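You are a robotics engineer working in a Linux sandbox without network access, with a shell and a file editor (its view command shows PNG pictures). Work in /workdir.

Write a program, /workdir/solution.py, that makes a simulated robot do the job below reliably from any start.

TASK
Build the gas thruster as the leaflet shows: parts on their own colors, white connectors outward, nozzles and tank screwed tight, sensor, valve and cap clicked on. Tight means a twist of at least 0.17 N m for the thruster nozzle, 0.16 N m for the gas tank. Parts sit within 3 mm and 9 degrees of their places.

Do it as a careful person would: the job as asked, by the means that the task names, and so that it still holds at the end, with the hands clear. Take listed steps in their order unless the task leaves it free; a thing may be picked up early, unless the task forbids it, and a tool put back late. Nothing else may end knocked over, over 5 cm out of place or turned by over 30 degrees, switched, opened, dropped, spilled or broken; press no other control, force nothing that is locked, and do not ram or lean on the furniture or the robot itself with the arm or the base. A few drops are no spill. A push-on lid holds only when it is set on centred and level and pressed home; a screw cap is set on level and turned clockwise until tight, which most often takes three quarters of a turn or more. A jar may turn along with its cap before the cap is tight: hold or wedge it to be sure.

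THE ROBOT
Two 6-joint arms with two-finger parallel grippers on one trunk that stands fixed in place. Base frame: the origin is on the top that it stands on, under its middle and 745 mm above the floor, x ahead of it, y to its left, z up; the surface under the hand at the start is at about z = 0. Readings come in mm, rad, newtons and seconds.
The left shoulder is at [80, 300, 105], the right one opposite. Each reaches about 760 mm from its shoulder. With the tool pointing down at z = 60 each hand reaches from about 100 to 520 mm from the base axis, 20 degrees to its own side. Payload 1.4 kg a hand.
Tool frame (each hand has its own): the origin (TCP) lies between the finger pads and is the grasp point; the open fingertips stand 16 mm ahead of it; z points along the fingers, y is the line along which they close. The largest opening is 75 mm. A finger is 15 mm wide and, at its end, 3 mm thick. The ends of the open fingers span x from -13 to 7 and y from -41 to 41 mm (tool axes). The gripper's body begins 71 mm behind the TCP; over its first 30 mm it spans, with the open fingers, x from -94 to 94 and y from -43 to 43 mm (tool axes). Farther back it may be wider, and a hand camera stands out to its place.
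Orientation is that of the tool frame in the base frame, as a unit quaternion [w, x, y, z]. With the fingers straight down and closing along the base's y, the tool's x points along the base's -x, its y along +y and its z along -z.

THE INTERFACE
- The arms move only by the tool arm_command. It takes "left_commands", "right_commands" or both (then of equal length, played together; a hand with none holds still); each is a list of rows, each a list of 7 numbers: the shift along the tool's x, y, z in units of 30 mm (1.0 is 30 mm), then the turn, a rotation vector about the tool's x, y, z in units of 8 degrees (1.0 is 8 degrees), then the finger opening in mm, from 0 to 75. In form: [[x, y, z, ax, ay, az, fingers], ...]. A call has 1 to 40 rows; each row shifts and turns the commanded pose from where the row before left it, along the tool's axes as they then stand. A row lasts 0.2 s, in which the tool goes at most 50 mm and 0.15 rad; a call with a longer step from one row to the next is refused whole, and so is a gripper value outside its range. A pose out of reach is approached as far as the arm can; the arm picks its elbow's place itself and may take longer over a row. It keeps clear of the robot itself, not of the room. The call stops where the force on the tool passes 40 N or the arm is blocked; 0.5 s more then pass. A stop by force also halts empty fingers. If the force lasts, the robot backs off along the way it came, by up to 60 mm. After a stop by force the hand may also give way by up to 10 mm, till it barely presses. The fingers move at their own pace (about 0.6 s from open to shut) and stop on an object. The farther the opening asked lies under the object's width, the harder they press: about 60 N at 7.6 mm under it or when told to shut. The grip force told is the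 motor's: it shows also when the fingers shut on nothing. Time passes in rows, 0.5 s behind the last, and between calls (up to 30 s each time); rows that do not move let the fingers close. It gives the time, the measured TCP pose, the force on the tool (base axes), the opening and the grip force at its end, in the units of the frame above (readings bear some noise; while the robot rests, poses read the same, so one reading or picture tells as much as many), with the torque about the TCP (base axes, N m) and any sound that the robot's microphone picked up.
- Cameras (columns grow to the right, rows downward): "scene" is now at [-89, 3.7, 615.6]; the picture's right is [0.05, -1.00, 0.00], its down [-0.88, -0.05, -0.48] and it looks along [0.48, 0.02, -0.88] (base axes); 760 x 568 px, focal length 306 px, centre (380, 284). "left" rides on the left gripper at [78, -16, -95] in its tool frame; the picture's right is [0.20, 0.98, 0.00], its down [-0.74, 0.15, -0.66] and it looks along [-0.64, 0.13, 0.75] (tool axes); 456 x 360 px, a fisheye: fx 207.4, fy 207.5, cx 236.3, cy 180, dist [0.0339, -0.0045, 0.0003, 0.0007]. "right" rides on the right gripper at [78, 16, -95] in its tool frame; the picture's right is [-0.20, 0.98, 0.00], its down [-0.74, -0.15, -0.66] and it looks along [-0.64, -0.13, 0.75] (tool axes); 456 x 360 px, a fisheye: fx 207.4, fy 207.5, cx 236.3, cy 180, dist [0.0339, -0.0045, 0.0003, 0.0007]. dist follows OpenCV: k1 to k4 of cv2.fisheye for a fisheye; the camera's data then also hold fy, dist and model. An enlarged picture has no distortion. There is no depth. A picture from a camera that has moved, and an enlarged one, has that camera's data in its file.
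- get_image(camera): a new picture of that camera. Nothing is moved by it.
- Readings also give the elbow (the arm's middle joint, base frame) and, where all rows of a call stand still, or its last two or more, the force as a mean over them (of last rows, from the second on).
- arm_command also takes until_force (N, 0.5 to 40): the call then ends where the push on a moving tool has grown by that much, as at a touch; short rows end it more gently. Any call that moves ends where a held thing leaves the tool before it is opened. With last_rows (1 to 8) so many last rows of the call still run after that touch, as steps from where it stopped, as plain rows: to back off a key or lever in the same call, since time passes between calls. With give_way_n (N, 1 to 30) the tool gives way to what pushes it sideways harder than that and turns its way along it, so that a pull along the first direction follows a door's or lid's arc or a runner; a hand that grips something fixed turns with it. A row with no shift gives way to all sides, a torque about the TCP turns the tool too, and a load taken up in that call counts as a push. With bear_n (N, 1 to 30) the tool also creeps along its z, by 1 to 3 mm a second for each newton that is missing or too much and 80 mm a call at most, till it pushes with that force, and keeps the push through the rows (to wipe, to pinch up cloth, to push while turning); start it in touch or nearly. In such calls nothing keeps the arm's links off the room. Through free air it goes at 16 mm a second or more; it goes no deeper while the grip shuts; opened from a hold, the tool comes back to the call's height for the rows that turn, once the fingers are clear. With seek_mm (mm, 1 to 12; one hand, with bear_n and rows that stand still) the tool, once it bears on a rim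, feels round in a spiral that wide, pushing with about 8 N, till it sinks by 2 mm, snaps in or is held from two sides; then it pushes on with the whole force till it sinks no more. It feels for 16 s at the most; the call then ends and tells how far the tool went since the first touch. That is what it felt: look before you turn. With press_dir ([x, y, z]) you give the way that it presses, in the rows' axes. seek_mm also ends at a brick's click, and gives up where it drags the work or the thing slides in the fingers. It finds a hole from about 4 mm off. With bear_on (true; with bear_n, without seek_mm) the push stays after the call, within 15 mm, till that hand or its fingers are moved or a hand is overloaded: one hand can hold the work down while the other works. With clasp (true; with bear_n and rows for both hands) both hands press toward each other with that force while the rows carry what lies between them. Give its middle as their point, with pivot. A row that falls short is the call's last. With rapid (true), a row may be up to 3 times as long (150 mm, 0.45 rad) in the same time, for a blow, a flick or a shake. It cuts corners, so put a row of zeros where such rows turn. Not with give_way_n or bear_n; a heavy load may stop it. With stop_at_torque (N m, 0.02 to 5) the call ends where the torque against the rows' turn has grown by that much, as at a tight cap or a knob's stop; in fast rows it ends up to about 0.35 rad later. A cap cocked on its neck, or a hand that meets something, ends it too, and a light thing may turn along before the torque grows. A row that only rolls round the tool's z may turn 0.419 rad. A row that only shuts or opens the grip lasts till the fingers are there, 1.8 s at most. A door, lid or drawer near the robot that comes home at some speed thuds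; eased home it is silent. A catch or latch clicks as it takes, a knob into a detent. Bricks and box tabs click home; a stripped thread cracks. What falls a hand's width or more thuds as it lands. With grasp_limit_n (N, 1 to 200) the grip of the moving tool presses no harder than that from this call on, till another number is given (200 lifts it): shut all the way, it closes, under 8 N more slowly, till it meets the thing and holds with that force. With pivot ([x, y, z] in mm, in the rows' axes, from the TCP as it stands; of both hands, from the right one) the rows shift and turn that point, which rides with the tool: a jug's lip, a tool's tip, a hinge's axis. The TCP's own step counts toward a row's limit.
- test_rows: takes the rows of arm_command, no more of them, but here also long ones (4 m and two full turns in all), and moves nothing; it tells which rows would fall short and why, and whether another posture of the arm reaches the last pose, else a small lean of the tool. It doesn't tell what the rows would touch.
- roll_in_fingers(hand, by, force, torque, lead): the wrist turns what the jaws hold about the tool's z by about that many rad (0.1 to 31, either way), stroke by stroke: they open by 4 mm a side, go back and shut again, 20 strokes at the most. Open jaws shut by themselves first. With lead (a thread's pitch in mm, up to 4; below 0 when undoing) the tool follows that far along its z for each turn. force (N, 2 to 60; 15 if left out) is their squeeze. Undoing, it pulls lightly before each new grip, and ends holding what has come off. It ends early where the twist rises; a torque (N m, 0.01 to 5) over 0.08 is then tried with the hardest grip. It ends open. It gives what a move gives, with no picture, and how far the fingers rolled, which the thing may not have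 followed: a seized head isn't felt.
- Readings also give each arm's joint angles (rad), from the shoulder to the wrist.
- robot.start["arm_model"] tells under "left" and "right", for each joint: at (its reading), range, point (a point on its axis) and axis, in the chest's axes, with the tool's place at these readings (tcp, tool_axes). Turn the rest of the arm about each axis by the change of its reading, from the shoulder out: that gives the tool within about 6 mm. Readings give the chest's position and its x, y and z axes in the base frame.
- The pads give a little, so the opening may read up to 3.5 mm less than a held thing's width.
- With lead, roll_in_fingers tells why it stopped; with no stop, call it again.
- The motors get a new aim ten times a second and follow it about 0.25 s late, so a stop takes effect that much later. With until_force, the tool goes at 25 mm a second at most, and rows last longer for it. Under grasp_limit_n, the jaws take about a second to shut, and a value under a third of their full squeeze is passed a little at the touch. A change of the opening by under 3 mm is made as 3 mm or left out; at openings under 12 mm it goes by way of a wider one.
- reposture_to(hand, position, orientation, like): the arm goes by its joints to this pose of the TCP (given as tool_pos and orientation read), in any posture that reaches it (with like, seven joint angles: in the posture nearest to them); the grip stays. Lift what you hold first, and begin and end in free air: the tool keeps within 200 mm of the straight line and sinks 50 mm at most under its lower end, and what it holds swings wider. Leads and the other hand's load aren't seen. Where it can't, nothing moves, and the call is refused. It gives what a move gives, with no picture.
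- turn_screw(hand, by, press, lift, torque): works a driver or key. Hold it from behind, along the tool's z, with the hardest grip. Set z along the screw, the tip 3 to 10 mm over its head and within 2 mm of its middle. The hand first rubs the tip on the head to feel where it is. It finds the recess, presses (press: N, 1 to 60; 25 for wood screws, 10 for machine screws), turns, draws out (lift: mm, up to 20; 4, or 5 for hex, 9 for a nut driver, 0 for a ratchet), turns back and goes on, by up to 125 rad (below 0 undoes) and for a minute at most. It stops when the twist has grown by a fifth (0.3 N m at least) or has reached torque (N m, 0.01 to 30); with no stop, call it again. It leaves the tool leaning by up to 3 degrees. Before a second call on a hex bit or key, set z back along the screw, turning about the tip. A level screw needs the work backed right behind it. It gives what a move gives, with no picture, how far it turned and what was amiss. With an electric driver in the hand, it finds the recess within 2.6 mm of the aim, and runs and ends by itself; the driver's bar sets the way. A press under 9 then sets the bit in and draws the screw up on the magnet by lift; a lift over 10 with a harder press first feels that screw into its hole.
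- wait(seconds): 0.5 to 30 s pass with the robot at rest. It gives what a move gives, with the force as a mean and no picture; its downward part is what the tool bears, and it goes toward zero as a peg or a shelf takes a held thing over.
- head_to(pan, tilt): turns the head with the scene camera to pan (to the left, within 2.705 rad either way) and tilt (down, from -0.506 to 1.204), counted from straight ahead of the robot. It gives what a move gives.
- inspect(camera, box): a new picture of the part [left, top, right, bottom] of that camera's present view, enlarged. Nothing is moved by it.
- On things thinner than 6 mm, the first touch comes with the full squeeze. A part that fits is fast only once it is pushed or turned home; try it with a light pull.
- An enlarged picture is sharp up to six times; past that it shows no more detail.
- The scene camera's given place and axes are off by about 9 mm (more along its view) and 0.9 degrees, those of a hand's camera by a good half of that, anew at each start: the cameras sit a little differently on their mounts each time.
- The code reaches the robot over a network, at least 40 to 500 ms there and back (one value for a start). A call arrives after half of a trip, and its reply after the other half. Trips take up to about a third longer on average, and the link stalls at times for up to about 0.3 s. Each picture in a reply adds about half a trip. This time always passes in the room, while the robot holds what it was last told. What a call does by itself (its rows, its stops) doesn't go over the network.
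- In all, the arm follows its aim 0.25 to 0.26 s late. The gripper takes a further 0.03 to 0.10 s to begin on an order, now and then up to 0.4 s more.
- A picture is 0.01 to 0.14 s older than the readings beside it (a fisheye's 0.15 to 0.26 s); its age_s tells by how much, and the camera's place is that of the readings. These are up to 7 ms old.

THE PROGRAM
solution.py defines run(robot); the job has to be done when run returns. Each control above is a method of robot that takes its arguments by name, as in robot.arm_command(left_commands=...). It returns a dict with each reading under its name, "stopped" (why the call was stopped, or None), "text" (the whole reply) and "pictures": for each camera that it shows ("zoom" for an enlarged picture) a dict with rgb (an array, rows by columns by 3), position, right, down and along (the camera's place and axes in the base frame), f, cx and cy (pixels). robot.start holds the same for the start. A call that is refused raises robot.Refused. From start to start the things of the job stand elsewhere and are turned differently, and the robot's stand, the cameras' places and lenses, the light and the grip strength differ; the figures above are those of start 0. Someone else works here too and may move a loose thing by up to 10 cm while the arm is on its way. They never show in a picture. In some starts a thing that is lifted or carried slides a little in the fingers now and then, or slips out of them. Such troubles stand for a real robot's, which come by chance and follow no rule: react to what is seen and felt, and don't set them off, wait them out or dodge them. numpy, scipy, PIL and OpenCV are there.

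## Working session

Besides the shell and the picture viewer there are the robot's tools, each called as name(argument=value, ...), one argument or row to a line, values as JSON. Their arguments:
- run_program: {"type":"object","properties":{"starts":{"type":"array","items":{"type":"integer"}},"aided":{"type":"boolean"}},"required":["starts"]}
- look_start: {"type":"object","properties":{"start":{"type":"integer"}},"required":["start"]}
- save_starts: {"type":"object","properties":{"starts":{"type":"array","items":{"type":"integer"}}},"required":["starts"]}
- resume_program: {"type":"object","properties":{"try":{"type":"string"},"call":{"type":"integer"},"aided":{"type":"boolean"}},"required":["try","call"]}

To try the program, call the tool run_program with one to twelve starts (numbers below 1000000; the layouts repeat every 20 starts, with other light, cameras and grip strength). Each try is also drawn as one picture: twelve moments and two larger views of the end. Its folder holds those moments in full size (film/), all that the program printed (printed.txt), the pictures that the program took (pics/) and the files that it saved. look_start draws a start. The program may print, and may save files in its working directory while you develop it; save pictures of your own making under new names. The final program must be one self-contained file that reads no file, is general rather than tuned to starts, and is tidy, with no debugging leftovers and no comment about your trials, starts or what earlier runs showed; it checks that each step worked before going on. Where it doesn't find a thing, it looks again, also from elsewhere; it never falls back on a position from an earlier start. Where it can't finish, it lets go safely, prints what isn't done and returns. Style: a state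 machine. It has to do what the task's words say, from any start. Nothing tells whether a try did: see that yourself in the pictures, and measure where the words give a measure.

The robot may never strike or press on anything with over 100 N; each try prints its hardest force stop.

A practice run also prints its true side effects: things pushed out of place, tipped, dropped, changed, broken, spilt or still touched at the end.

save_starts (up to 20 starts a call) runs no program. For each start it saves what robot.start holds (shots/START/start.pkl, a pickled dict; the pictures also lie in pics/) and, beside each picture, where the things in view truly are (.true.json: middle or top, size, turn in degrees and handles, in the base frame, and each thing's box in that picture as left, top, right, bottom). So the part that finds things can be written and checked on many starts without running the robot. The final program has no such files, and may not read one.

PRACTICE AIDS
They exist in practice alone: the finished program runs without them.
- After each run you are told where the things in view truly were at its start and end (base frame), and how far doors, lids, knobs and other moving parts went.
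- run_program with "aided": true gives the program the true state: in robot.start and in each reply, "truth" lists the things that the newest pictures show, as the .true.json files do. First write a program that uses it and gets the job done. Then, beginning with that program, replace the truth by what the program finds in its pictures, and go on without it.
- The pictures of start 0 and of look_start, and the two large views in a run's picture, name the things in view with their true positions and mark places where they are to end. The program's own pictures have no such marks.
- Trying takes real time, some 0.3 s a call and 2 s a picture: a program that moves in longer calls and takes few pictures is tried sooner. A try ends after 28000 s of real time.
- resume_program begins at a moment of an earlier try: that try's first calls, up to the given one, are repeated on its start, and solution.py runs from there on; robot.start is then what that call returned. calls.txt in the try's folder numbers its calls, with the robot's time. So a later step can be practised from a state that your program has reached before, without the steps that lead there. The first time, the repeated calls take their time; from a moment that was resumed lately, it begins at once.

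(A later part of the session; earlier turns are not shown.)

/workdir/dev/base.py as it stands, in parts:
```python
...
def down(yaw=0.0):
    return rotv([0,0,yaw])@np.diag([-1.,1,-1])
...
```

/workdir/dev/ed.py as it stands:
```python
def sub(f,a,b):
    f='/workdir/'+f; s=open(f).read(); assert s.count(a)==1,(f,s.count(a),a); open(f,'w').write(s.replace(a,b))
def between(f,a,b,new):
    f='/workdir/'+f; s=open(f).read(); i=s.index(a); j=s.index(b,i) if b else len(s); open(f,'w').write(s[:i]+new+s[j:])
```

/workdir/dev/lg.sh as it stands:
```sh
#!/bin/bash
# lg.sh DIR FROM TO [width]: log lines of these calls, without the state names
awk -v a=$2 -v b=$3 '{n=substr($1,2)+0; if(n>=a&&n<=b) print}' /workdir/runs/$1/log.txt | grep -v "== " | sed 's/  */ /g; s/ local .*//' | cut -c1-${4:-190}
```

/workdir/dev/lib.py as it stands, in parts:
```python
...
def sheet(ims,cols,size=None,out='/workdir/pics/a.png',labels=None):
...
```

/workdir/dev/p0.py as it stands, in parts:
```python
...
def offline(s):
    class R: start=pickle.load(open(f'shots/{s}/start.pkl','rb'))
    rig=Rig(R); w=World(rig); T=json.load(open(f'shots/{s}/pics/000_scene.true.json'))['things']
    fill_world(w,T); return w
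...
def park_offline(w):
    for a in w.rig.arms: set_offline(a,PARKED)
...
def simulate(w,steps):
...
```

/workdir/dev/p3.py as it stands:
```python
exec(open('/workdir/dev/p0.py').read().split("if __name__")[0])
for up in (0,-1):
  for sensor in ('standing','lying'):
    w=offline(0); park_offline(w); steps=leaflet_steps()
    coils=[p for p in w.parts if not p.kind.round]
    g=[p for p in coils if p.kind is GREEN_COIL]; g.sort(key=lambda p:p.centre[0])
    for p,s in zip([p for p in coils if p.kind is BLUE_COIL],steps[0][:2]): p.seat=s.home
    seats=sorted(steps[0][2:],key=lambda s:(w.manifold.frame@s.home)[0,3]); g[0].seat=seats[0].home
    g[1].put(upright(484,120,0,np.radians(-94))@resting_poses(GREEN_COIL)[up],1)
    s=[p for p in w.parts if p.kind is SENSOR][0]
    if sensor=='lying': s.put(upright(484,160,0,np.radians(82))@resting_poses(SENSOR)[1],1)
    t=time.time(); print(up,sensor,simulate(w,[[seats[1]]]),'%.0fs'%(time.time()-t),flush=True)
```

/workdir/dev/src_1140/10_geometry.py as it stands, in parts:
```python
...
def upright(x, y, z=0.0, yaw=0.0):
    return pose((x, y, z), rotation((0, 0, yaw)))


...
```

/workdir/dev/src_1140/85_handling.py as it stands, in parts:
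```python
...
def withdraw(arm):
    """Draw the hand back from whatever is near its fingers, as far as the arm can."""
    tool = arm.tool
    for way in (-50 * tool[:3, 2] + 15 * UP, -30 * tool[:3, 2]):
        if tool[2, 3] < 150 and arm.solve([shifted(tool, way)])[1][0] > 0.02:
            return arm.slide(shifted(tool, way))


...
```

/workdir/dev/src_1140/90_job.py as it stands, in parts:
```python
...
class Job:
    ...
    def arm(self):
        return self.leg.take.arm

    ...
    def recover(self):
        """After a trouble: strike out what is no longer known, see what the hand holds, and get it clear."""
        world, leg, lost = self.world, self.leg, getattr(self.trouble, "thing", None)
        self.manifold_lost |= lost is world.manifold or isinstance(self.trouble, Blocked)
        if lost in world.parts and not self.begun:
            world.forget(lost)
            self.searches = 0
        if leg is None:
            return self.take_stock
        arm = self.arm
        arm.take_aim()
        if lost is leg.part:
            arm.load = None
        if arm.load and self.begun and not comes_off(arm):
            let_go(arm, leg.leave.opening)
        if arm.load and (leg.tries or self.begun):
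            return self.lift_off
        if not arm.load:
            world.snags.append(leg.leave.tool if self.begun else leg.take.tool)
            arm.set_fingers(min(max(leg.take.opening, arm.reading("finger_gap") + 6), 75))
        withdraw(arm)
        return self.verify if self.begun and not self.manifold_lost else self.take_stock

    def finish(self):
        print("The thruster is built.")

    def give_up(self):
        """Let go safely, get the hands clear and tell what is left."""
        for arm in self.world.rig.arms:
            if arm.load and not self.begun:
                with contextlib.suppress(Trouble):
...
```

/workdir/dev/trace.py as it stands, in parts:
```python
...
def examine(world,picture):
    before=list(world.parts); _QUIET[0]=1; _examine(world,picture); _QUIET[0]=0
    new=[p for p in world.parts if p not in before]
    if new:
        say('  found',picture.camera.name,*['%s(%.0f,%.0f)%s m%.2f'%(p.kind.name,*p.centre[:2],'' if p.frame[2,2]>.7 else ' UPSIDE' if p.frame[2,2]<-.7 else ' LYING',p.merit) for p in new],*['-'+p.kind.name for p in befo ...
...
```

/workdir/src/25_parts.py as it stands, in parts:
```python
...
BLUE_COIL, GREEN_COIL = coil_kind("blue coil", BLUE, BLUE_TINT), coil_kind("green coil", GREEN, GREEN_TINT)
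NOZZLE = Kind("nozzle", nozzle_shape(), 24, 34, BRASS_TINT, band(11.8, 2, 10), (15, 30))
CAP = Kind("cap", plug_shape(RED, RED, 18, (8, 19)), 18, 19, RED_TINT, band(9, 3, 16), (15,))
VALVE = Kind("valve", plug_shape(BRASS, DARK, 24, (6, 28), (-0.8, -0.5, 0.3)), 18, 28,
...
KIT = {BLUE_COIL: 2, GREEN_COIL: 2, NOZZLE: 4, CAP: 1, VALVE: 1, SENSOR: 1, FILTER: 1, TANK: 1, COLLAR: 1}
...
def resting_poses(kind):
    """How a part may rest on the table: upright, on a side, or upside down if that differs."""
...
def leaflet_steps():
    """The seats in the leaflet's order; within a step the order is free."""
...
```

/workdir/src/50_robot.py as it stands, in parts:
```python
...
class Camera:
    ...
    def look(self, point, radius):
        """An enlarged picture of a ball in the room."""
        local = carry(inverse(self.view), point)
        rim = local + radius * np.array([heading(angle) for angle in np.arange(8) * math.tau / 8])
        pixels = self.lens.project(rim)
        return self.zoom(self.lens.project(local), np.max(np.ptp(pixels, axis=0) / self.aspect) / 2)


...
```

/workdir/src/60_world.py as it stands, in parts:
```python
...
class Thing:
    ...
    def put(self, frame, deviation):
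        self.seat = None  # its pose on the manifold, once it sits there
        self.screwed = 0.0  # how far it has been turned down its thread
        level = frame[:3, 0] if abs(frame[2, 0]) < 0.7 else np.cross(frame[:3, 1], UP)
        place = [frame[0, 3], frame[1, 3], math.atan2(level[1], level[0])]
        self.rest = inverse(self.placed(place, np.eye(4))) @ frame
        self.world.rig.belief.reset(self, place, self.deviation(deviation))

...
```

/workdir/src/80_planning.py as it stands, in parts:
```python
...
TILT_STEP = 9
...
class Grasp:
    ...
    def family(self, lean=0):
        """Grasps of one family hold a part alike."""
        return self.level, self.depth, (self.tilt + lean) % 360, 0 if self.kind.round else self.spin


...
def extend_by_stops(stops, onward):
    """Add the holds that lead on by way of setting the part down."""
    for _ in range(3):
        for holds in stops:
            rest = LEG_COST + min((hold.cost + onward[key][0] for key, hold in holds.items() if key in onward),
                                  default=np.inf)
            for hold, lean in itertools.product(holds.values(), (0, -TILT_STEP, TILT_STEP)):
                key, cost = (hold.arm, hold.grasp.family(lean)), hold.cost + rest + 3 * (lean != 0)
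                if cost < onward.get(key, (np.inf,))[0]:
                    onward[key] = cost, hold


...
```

```bash
cd /workdir; cat > /tmp/e.py <<'E'
exec(open('/workdir/dev/ed.py').read())
sub('src/80_planning.py','''    """Add the holds that lead on by way of setting the part down."""''','''    """Add the holds that lead on by way of setting the part down, if need be leaning a little."""''')
sub('src/80_planning.py','''itertools.product(holds.values(), (0, -TILT_STEP, TILT_STEP)):
                key, cost = (hold.arm, hold.grasp.family(lean)), hold.cost + rest + 3 * (lean != 0)
''','''itertools.product(holds.values(), range(-2, 3)):
                key, cost = (hold.arm, hold.grasp.family(lean * TILT_STEP)), hold.cost + rest + 3 * abs(lean) ** 3
''')
E
python3 /tmp/e.py; cat > dev/p4.py <<'E'
exec(open('/workdir/dev/p0.py').read().split("if __name__")[0])
s=int(sys.argv[1])
for kind in KIT:
  if kind is BLUE_COIL: continue
  for n,rest in enumerate(resting_poses(kind)):
    if n==0: continue
    w=offline(s); park_offline(w); steps=leaflet_steps()
    for step in steps:
        if any(x.kind is kind for x in step): break
        for x in step:
            p=[p for p in w.loose_parts if p.kind is x.kind]
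            if p: p[0].seat=x.home
    seat=[x for x in step if x.kind is kind][0]
    ps=[p for p in w.parts if p.kind is kind]
    for p in ps[1:]: w.parts.remove(p)
    if not ps: continue
    c=ps[0].centre; ps[0].put(upright(c[0],c[1],0,n*1.3)@rest,1)
    t=time.time(); print(s,kind.name,n,*simulate(w,[[seat]]),'%.0fs'%(time.time()-t),flush=True)
E
(python3 dev/p3.py; python3 dev/p4.py 0) > /tmp/o1 2>&1 & python3 dev/p4.py 7 > /tmp/o2 2>&1; wait; cut -c1-230 /tmp/o1 /tmp/o2
```

```text
0 standing ['gr:l9(5)'] 0s
0 lying ['gr:l9(5)'] 0s
-1 standing ['gr:r-144t>LIE[208.   0.](68)', 'gr:l90>LIE[118. 120.](25)', 'gr:l54>SET[370. -60.](18)', 'gr:r9(5)'] 21s
-1 lying ['gr:r-144t>LIE[208.   0.](68)', 'gr:l90>LIE[118. 120.](25)', 'gr:l54>SET[370. -60.](18)', 'gr:r9(5)'] 21s
0 green coil 1 gr:r-54>SET[220.  90.](37) gr:r0(4) 3s
0 green coil 2 gr:l-90x>LIE[120. 144.](33) gr:l54x>SET[430. 330.](21) gr:l0(4) 13s
0 green coil 3 gr:r TOUCH [ 8.25 13.8  16.  ] z[ 0.32  0.27 -0.91] y[0.69 0.59 0.42]>LIE[461. -45.](3) gr:r TOUCH [30.84 -8.71 16.  ] z[ 0.36  0.22 -0.91] y[-0.91  0.28 -0.3 ]>LIE[361. -45.](-4) gr:r63xt>SET[130. 150.](46) gr:l0(4
0 green coil 4 gr:r-144st>LIE[208.  90.](65) gr:l-108>LIE[112. 150.](25) gr:l54>SET[370. -60.](17) gr:r0(4) 21s
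0 nozzle 1 no:l54t>SET[160.   0.](23) no:l0/210(5) 2s
0 nozzle 2 no:l-135>LIE[168.  15.](32) no:r-54>SET[130. 150.](19) no:l0/210(5) 7s
0 cap 1 ca:r-81t>LIE[ 405. -292.](31) ca:r54t>SET[160.   0.](21) ca:r0(4) 4s
0 cap 2 ca:l TOUCH [13.79 -0.    2.  ] z[ 0.23 -0.36 -0.91] y[0.84 0.54 0.  ]>LIE[204. -82.](-7) ca:l TOUCH [13.79  0.    2.  ] z[ 0.  0. -1.] y[-0.35  0.94  0.  ]>LIE[104. -82.](-6) ca:l TOUCH [-13.79   0.     2.  ] z[ 0.  0. -1.
0 valve 1 va:l-90t>LIE[153.  78.](30) va:l54t>SET[370. 300.](20) va:l0(3) 6s
0 valve 2 va:l144t>LIE[153.  12.](57) va:r54t>SET[130. 150.](20) va:l0(3) 6s
0 sensor 1 se:l-81t>LIE[152.  76.](31) se:l54t>SET[400. 300.](20) se:l0(3) 6s
0 sensor 2 se:l-135t>LIE[168.  14.](38) se:r-54t>SET[130. 150.](21) se:l0(3) 7s
0 filter 1 fi:l-54t>SET[160.  90.](19) fi:l0(2) 1s
0 tank 1 ta:r-108>LIE[ 334. -162.](24) ta:l-54>SET[400. 420.](15) ta:l9/150(5) 4s
0 collar 1 co:r-45>SET[160.   0.](16) co:l0(3) 2s
7 green coil 1 gr:r-45t>SET[310.   0.](21) gr:l9(4) 3s
7 green coil 2 gr:l-90x>LIE[320.   6.](33) gr:l54x>SET[220.   0.](22) gr:l9(4) 12s
7 green coil 3 gr:r54x>SET[220. 120.](22) gr:l9(4) 3s
7 green coil 4 gr:r144t>LIE[ 316. -100.](37) gr:r54>SET[220.  90.](18) gr:l9(4) 13s
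7 nozzle 1 no:r-54>SET[130. 120.](19) no:l0/150(5) 2s
7 nozzle 2 no:r-135>LIE[318. -75.](31) no:l-54>SET[370. 450.](19) no:l0/150(5) 6s
7 cap 1 ca:l54t>SET[280.   0.](21) ca:l0(4) 1s
7 cap 2 ca:r TOUCH [ 7.   12.12  2.  ] z[ 0.26  0.66 -0.71] y[-0.84 -0.21 -0.5 ]>LIE[203. 110.](-4) ca:r TOUCH [13.79 -0.    2.  ] z[ 0.14  0.4  -0.91] y[-0.88 -0.37 -0.3 ]>LIE[103. 110.](-6) ca:r TOUCH [-12.12   7.     2.  ] z[ 0
7 valve 1 va:l90t>LIE[273.  12.](30) va:r54t>SET[220.  90.](20) va:l0(3) 6s
7 valve 2 va:l144t>LIE[303. -78.](57) va:r54t>SET[130. 120.](20) va:l0(3) 6s
7 sensor 1 se:l54t>SET[220.  90.](20) se:l0(3) 2s
7 sensor 2 se:l-135t>LIE[146. 120.](38) se:l-54t>SET[250.  90.](22) se:l0(3) 6s
7 filter 1 fi:l-54t>SET[310. 570.](19) fi:l0(3) 1s
7 tank 1 ta:r-45>SET[280.   0.](15) ta:l9/165(5) 1s
7 collar 1 co:r-45>SET[190.  90.](16) co:l0(3) 2s
```

```bash
cd /workdir; sed -i 's/RED_TINT, band(9, 3, 16), (15,))/RED_TINT, band(9, 3, 16), (15, 6))/' src/25_parts.py; sed 's/if kind is BLUE_COIL: continue/if kind is not CAP: continue/' dev/p4.py > /tmp/p4.py; for s in 0 7 3; do python3 /tmp/p4.py $s | cut -c1-200; done; dev/lg.sh 040_start166 0 2000 170 | grep -i "trouble\|found scene filter\|found.*valve\|check.*filter\|plan_leg.*filter" | head -40
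```

```text
0 cap 1 ca:r-81t>LIE[ 405. -292.](31) ca:r54t>SET[160.   0.](21) ca:r0(4) 6s
0 cap 2 ca:l-135t>LIE[165.  98.](49) ca:l90t>LIE[185. -22.](31) ca:r54t>SET[ 400. -300.](21) ca:r0(4) 10s
7 cap 1 ca:l54t>SET[280.   0.](21) ca:l0(4) 2s
7 cap 2 ca:r-135t>LIE[305. -82.](39) ca:r54t>SET[160. 120.](21) ca:l0(4) 6s
3 cap 1 ca:r-90t>LIE[245. -82.](31) ca:r54t>SET[250.  30.](20) ca:r0(4) 6s
3 cap 2 ca:l-135t>LIE[245.  82.](39) ca:l54t>SET[ 250. -120.](20) ca:r0(4) 6s
[43 41s] found scene filter(330,373) m0.50 -filter
[170 144s] found scene valve(438,266) UPSIDE m0.45
[181 144s] found scene valve(439,267) LYING m0.47 -valve
[337 362s] TROUBLE the green coil has left the fingers 
[373 412s] found scene filter(330,374) m0.70 -filter
[613 816s] TROUBLE the nozzle did not sit well in the fingers 
[959 1449s] TROUBLE the valve is not where it was 
[995 1489s] found scene filter(333,375) m0.71 -filter
[1044 1505s] found left valve(147,387) m0.63
[1053 1505s] found left valve(147,388) m0.63 -valve
[1173 1597s] found left valve(147,388) m0.63 -valve
[1177 1597s] found left valve(147,388) m0.65 -valve
[1189 1597s] found right valve(147,390) m0.68 filter(355,432) LYING m0.65 -valve
[1223 1680s] plan_leg 4.0s filter l tilt90 lev30 spin180 tips at[340. 395.] c2.7 -> l tilt90 lev30 spin180 tips at[319. -14.] c2.9 STOP
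[1226 1688s] check FAILED: the filter is not where it was s0.38 n23
[1226 1688s] TROUBLE the filter is not where it was 
[1231 1696s] found scene filter(329,372) m0.53
[1232 1696s] found scene filter(337,378) LYING m0.53 -filter
[1266 1730s] plan_leg 4.0s filter l tilt90 lev30 spin180 tips at[323. 366.] c2.7 -> l tilt90 lev30 spin180 tips at[379. 76.] c2.8 STOP
[1269 1739s] check FAILED: the filter is not where it was s0.39 n28
[1269 1739s] TROUBLE the filter is not where it was 
[1313 1782s] found scene filter(329,372) m0.53
[1349 1798s] plan_leg 4.0s filter l tilt90 lev30 spin180 tips at[322. 371.] c2.7 -> l tilt90 lev30 spin180 tips at[379. 76.] c2.8 STOP
[1352 1819s] check FAILED: the filter is not where it was s0.38 n27
[1352 1819s] TROUBLE the filter is not where it was 
[1396 1863s] found scene filter(329,372) m0.55
[1415 1878s] found scene filter(333,375) m0.59 -filter
[1415 1878s] plan_leg 0.3s filter l tilt0 lev30 spin15 at[333. 375.] c0.7 -> l tilt0 lev30 spin270 at[179. 120.] c1.8 SEAT
[1418 1883s] check l filter s0.64 n49 moved [-1.12 0.21 0. ]
[1425 1891s] check_load filter s0.86 n25 gap 10.7 change [-1.63 -0.23 -0.44 0.01 -0.31 0. ]
[1427 1896s] check_load filter s1.00 n31 gap 10.7 change [ 0.01 -0. 0.05 -0.05 0.11 -0. ]
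```

```bash
cd /workdir; grep -B7 -A12 "TROUBLE the blue coil does not come" runs/040_start130/log.txt | grep -v "==" | cut -c1-260; grep -B5 "TROUBLE the blue coil is not" runs/040_start130/log.txt | grep -v "==" | cut -c1-200;  grep -B6 -A14 "TROUBLE the nozzle did not" runs/040_start166/log.txt | grep -v "==" | cut -c1-200
```

```text
[259 412s] check l blue coil s0.82 n111 moved [-5.6   0.67 -0.28] local [ 1.32 -1.39 -2.35  0.02  0.73 -0.32]
[260 414s]   take_aim moved [-3.88  0.82 -9.93  0.34  2.09  0.  ] F [ 2.6 -0.7  1.1] Tz 0.01
[265 419s] close_on gap 23.2 grip vs plan [ 1.25 -0.   -0.04]
[268 422s] check_load blue coil FAILED s0.21 n21 gap 23.2 change [0. 0. 0. 0. 0. 0.]
[269 424s]   go off [-2.28 -1.16 -7.64  0.51  1.25 -0.17] dq [ 0.    0.03 -0.05  0.03  0.   -0.  ] known True rows 2 F [1.1 0.2 1.7] Tz -0.1
[270 425s]   take_aim moved [-1.3   1.2  -5.29  0.11  0.63  0.08] F [-6.9  2.  -0.8] Tz 0.04
[272 428s] sink to -9 () {} calls 1 foot [21.49 -5.12 39.28] lead [-23.42   4.25 -49.59] F [-6.1  2.1  3.8] Tz 0.06
[272 428s] TROUBLE the blue coil does not come down to the table 
[273 429s]   take_aim moved [-0.44  0.16  7.48 -0.32 -1.   -0.05] F [-1.1 -0.5 -0.5] Tz 0.04
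[277 435s] find_manifold True s0.91 n592 (array([236.89, 193.94,  20.87]), np.float64(169.0))
[282 446s] sink to -9 () {} calls 1 foot [ 2.06 -0.23 -1.52] lead [-2.73 -0.02 -6.46] F [-0.2  0.7  2. ] Tz -0.01
[286 450s] check l blue coil s0.73 n98 moved [ 1.77 -1.26  0.83] local [-0.22  0.35  0.58  0.12  0.14  0.29]
[165 221s] plan_leg 3.1s blue coil l tilt36 lev14 spin180 slant tips at[639. 132.] c14.0 -> l tilt36 lev14 spin180 tips at[340.  60.] c4.2 STOP
[167 229s]   go off [-0.89  1.69  7.94  0.05 -0.24  0.38] dq [-0.   -0.01 -0.01  0.02  0.    0.  ] known False rows 16 F [5.1 0.  3.8] Tz 0.0
[168 229s] check FAILED: the blue coil is not where it was s0.10 n15
[168 229s] TROUBLE the blue coil is not where it was 
--
[210 304s] plan_leg 3.6s blue coil l tilt36 lev14 spin180 slant tips at[639. 132.] c19.8 -> l tilt36 lev14 spin180 tips at[430. 210.] c4.1 STOP
[213 314s] check FAILED: the blue coil is not where it was s0.14 n20
[213 314s] TROUBLE the blue coil is not where it was 
[590 790s] check l nozzle s0.92 n170 moved [-0.68  0.68  0.  ] local [-0.48 -0.28  1.07  0.16 -0.03 -0.01]
[601 801s]   unsettled [-1.42 -1.22 -1.9  -0.28  0.28  0.09] lead [ 0.6   2.25  3.77  0.43  0.01 -0.35] q [-0.73  0.54  1.57  1.05  1.61 -0.19] F [ 0.4  0.6 -0.9] Tz 0.01 time_s: 800.9 left_tool_pos: 
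[602 802s] close_on gap 22.7 grip vs plan [-0.94 -0.   -0.78]
[605 805s] check_load nozzle FAILED s0.19 n26 gap 21.8 change [0. 0. 0. 0. 0. 0.]
[609 811s] sink to -9 () {} calls 1 foot [-0.51  0.05 20.86] lead [  0.34   0.19 -28.75] F [ 3.7  3.5 14.8] Tz 0.0
[613 816s] check l nozzle s0.86 n157 moved [0.46 0.85 0.  ] local [-0.33 -0.23  1.02  0.18  0.04  0.  ]
[613 816s] TROUBLE the nozzle did not sit well in the fingers 
[617 822s] plan_leg 1.0s nozzle l tilt0 lev15 spin330 at[363. 111.] c0.8 -> l tilt0 lev15 spin0 stroke195 at[189. 195.] c4.3 SEAT
[620 828s] check l nozzle s0.79 n146 moved [-0.71  0.69  0.  ] local [ 0.09  0.01 -0.4  -0.01 -0.11 -0.  ]
[625 834s] close_on gap 21.4 grip vs plan [-0.29 -0.   -1.04]
[628 837s] check_load nozzle  s0.68 n75 gap 21.4 change [-0.13 -0.34 -0.1  -0.13  0.12 -0.  ]
[630 842s] check_load nozzle  s0.81 n89 gap 21.4 change [-0.06  0.01 -0.07  0.01 -0.14  0.  ]
[631 842s] check l manifold s0.89 n673 moved [ 0.49 -0.02  0.  ] local [0.33 0.19 0.04 0.07 0.07 0.  ]
[636 848s] sink to -3 () {'first': 8} calls 2 foot [0.3  0.05 4.5 ] lead [-0.43  0.06 -7.49] F [ 0.9 -0.7  7. ] Tz 0.03
```

```bash
cd /workdir; sed -n 150,215p src/70_survey.py
```

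```text
def note_bare(world, picture, cells):
    """Mark which of these cells show nothing but table."""
    light = np.log(picture.blurred(1.5) + 30)
    slope = np.hypot(*(np.abs(cv2.Sobel(light, cv2.CV_32F, *order)).max(-1) for order in ((1, 0), (0, 1))))
    busy = cv2.dilate(np.float32(slope > 0.3), np.ones((25, 25)))
    world.bare[cells] = picture.sample(picture.project(CELLS[cells]), busy)[:, 0] < 0.5


def sweep(world, camera, unseen, focus):
    """Examine what a camera sees of the unseen cells, from the focus outward; yields after each picture."""
    view = camera.view
    pixels = [camera.lens.project(carry(inverse(view), CELLS + z * UP)) for z in (0, 40)]
    half = TILE * camera.limits[1] * camera.aspect
    centres = grid(*[np.linspace(side, limit - side, 13) for side, limit in zip(half, camera.limits)])
    holds = np.all([np.all(np.abs(level - centres[:, None]) < half - 9, -1) for level in pixels], 0)
    todo = unseen & holds.any(0)
    for (shape, frame), z in itertools.product(world.blockers(camera), (0, 30)):
        todo[todo] = ~shape.hides(frame, view[:3, 3], CELLS[todo] + z * UP, 10.0)
    order = np.argsort(np.linalg.norm(CELLS - focus, axis=1))
    while todo.any():
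        first = order[np.argmax(todo[order])]
        tile = np.argmax(holds[:, first] * (holds & todo).sum(1))
        cells = holds[tile] & todo
        todo &= ~cells
        if cells.sum() >= 10:
            picture = camera.zoom(centres[tile], half[1])
            examine(world, picture)
            note_bare(world, picture, cells)
            unseen &= ~cells
            yield


def find_manifold(world):
    """Look for the manifold with the head; tells whether it is found."""
    head, known = world.rig.head, world.manifold and world.manifold.frame
    guesses = guess_manifold(head.whole())
    for frame in ([] if known is None else [known]) + guesses:
        if world.manifold is None:
            world.manifold = Thing(world, MANIFOLD, frame)
        world.manifold.put(frame, 40)
        picture = head.look(world.manifold.centre, 135)
        found = sight(world, picture, world.manifold, 20, 2)
        if found and world.observe(picture, world.manifold, found) is not None:
            return True
    if known is None:
        world.manifold = None
    else:
        world.manifold.put(known, 10)
    return False


def find_leaflet(world):
    """Look for the leaflet with the head; tells whether it is found."""
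    picture = world.rig.head.whole()
    found = guess_leaflet(picture, world.blockers(picture.camera, ignoring=world.things))
    if found:
        world.leaflet = Thing(world, LEAFLET, upright(*found.frame[:2, 3], 0, yaw_of(found.frame)))
        world.observe(picture, world.leaflet, found)
    return bool(found)
```

```bash
cd /workdir; cat > /tmp/a3.py <<'E'
exec(open('/workdir/dev/lib.py').read())
fs=['/workdir/runs/040_start130/o_%04d.jpg'%n for n in (168,213,259,268)]+['/workdir/runs/040_start166/o_%04d.jpg'%n for n in (605,1226,1269,1418)]
sheet([cv2.imread(f)[...,::-1].copy() for f in fs],4,340)
E
python3 /tmp/a3.py
```

```text
(no output)
```

View /workdir/pics/a.png

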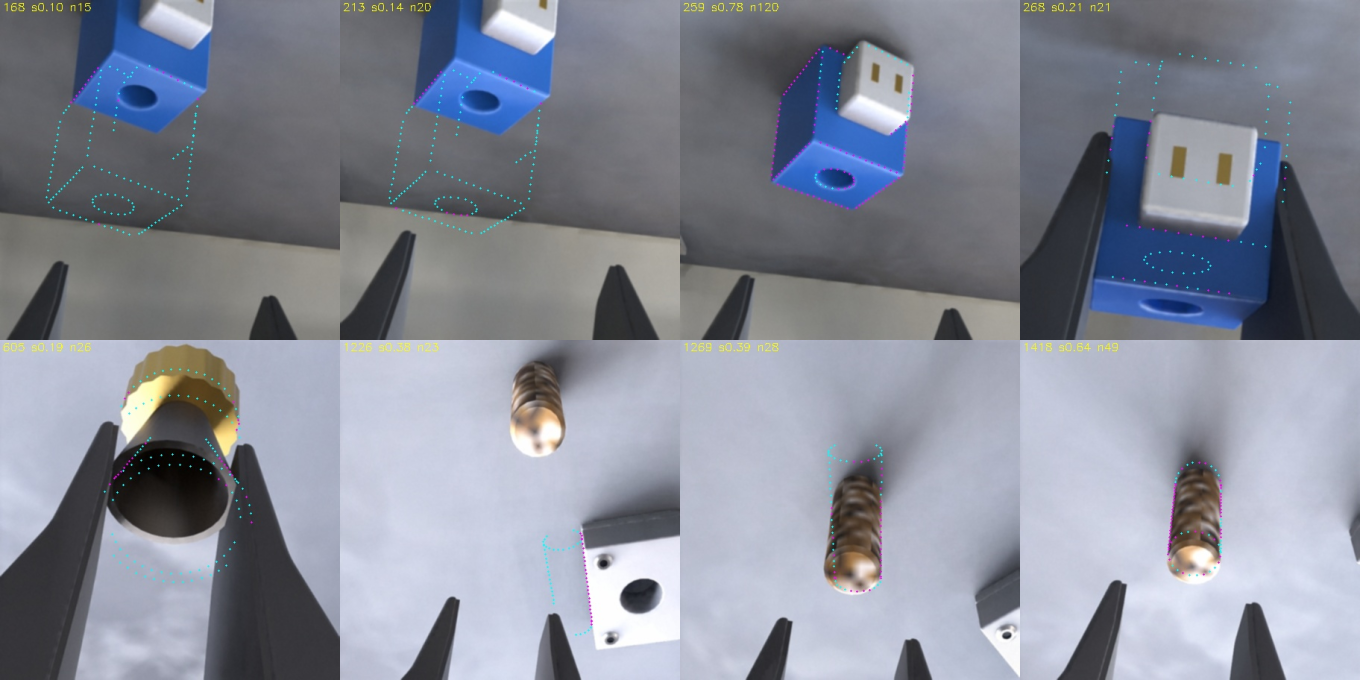

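```bash
cd /workdir; cat > /tmp/e.py <<'E'
exec(open('/workdir/dev/ed.py').read())
sub('src/90_job.py','''        withdraw(arm)
        return self.verify if self.begun and not self.manifold_lost else self.take_stock
''','''        withdraw(arm)
        if self.begun:
            return self.take_stock if self.manifold_lost else self.verify
        return self.look_again if lost is leg.part else self.take_stock

    def look_again(self):
        """Look from close by for the part that was missed or dropped."""
        examine(self.world, self.arm.look(self.world.misses[-1] * (1, 1, 0), 70))
        return self.take_stock
''')
E
python3 /tmp/e.py; dev/mk.sh dev/trace.py
```

```text
2712 solution.py
```

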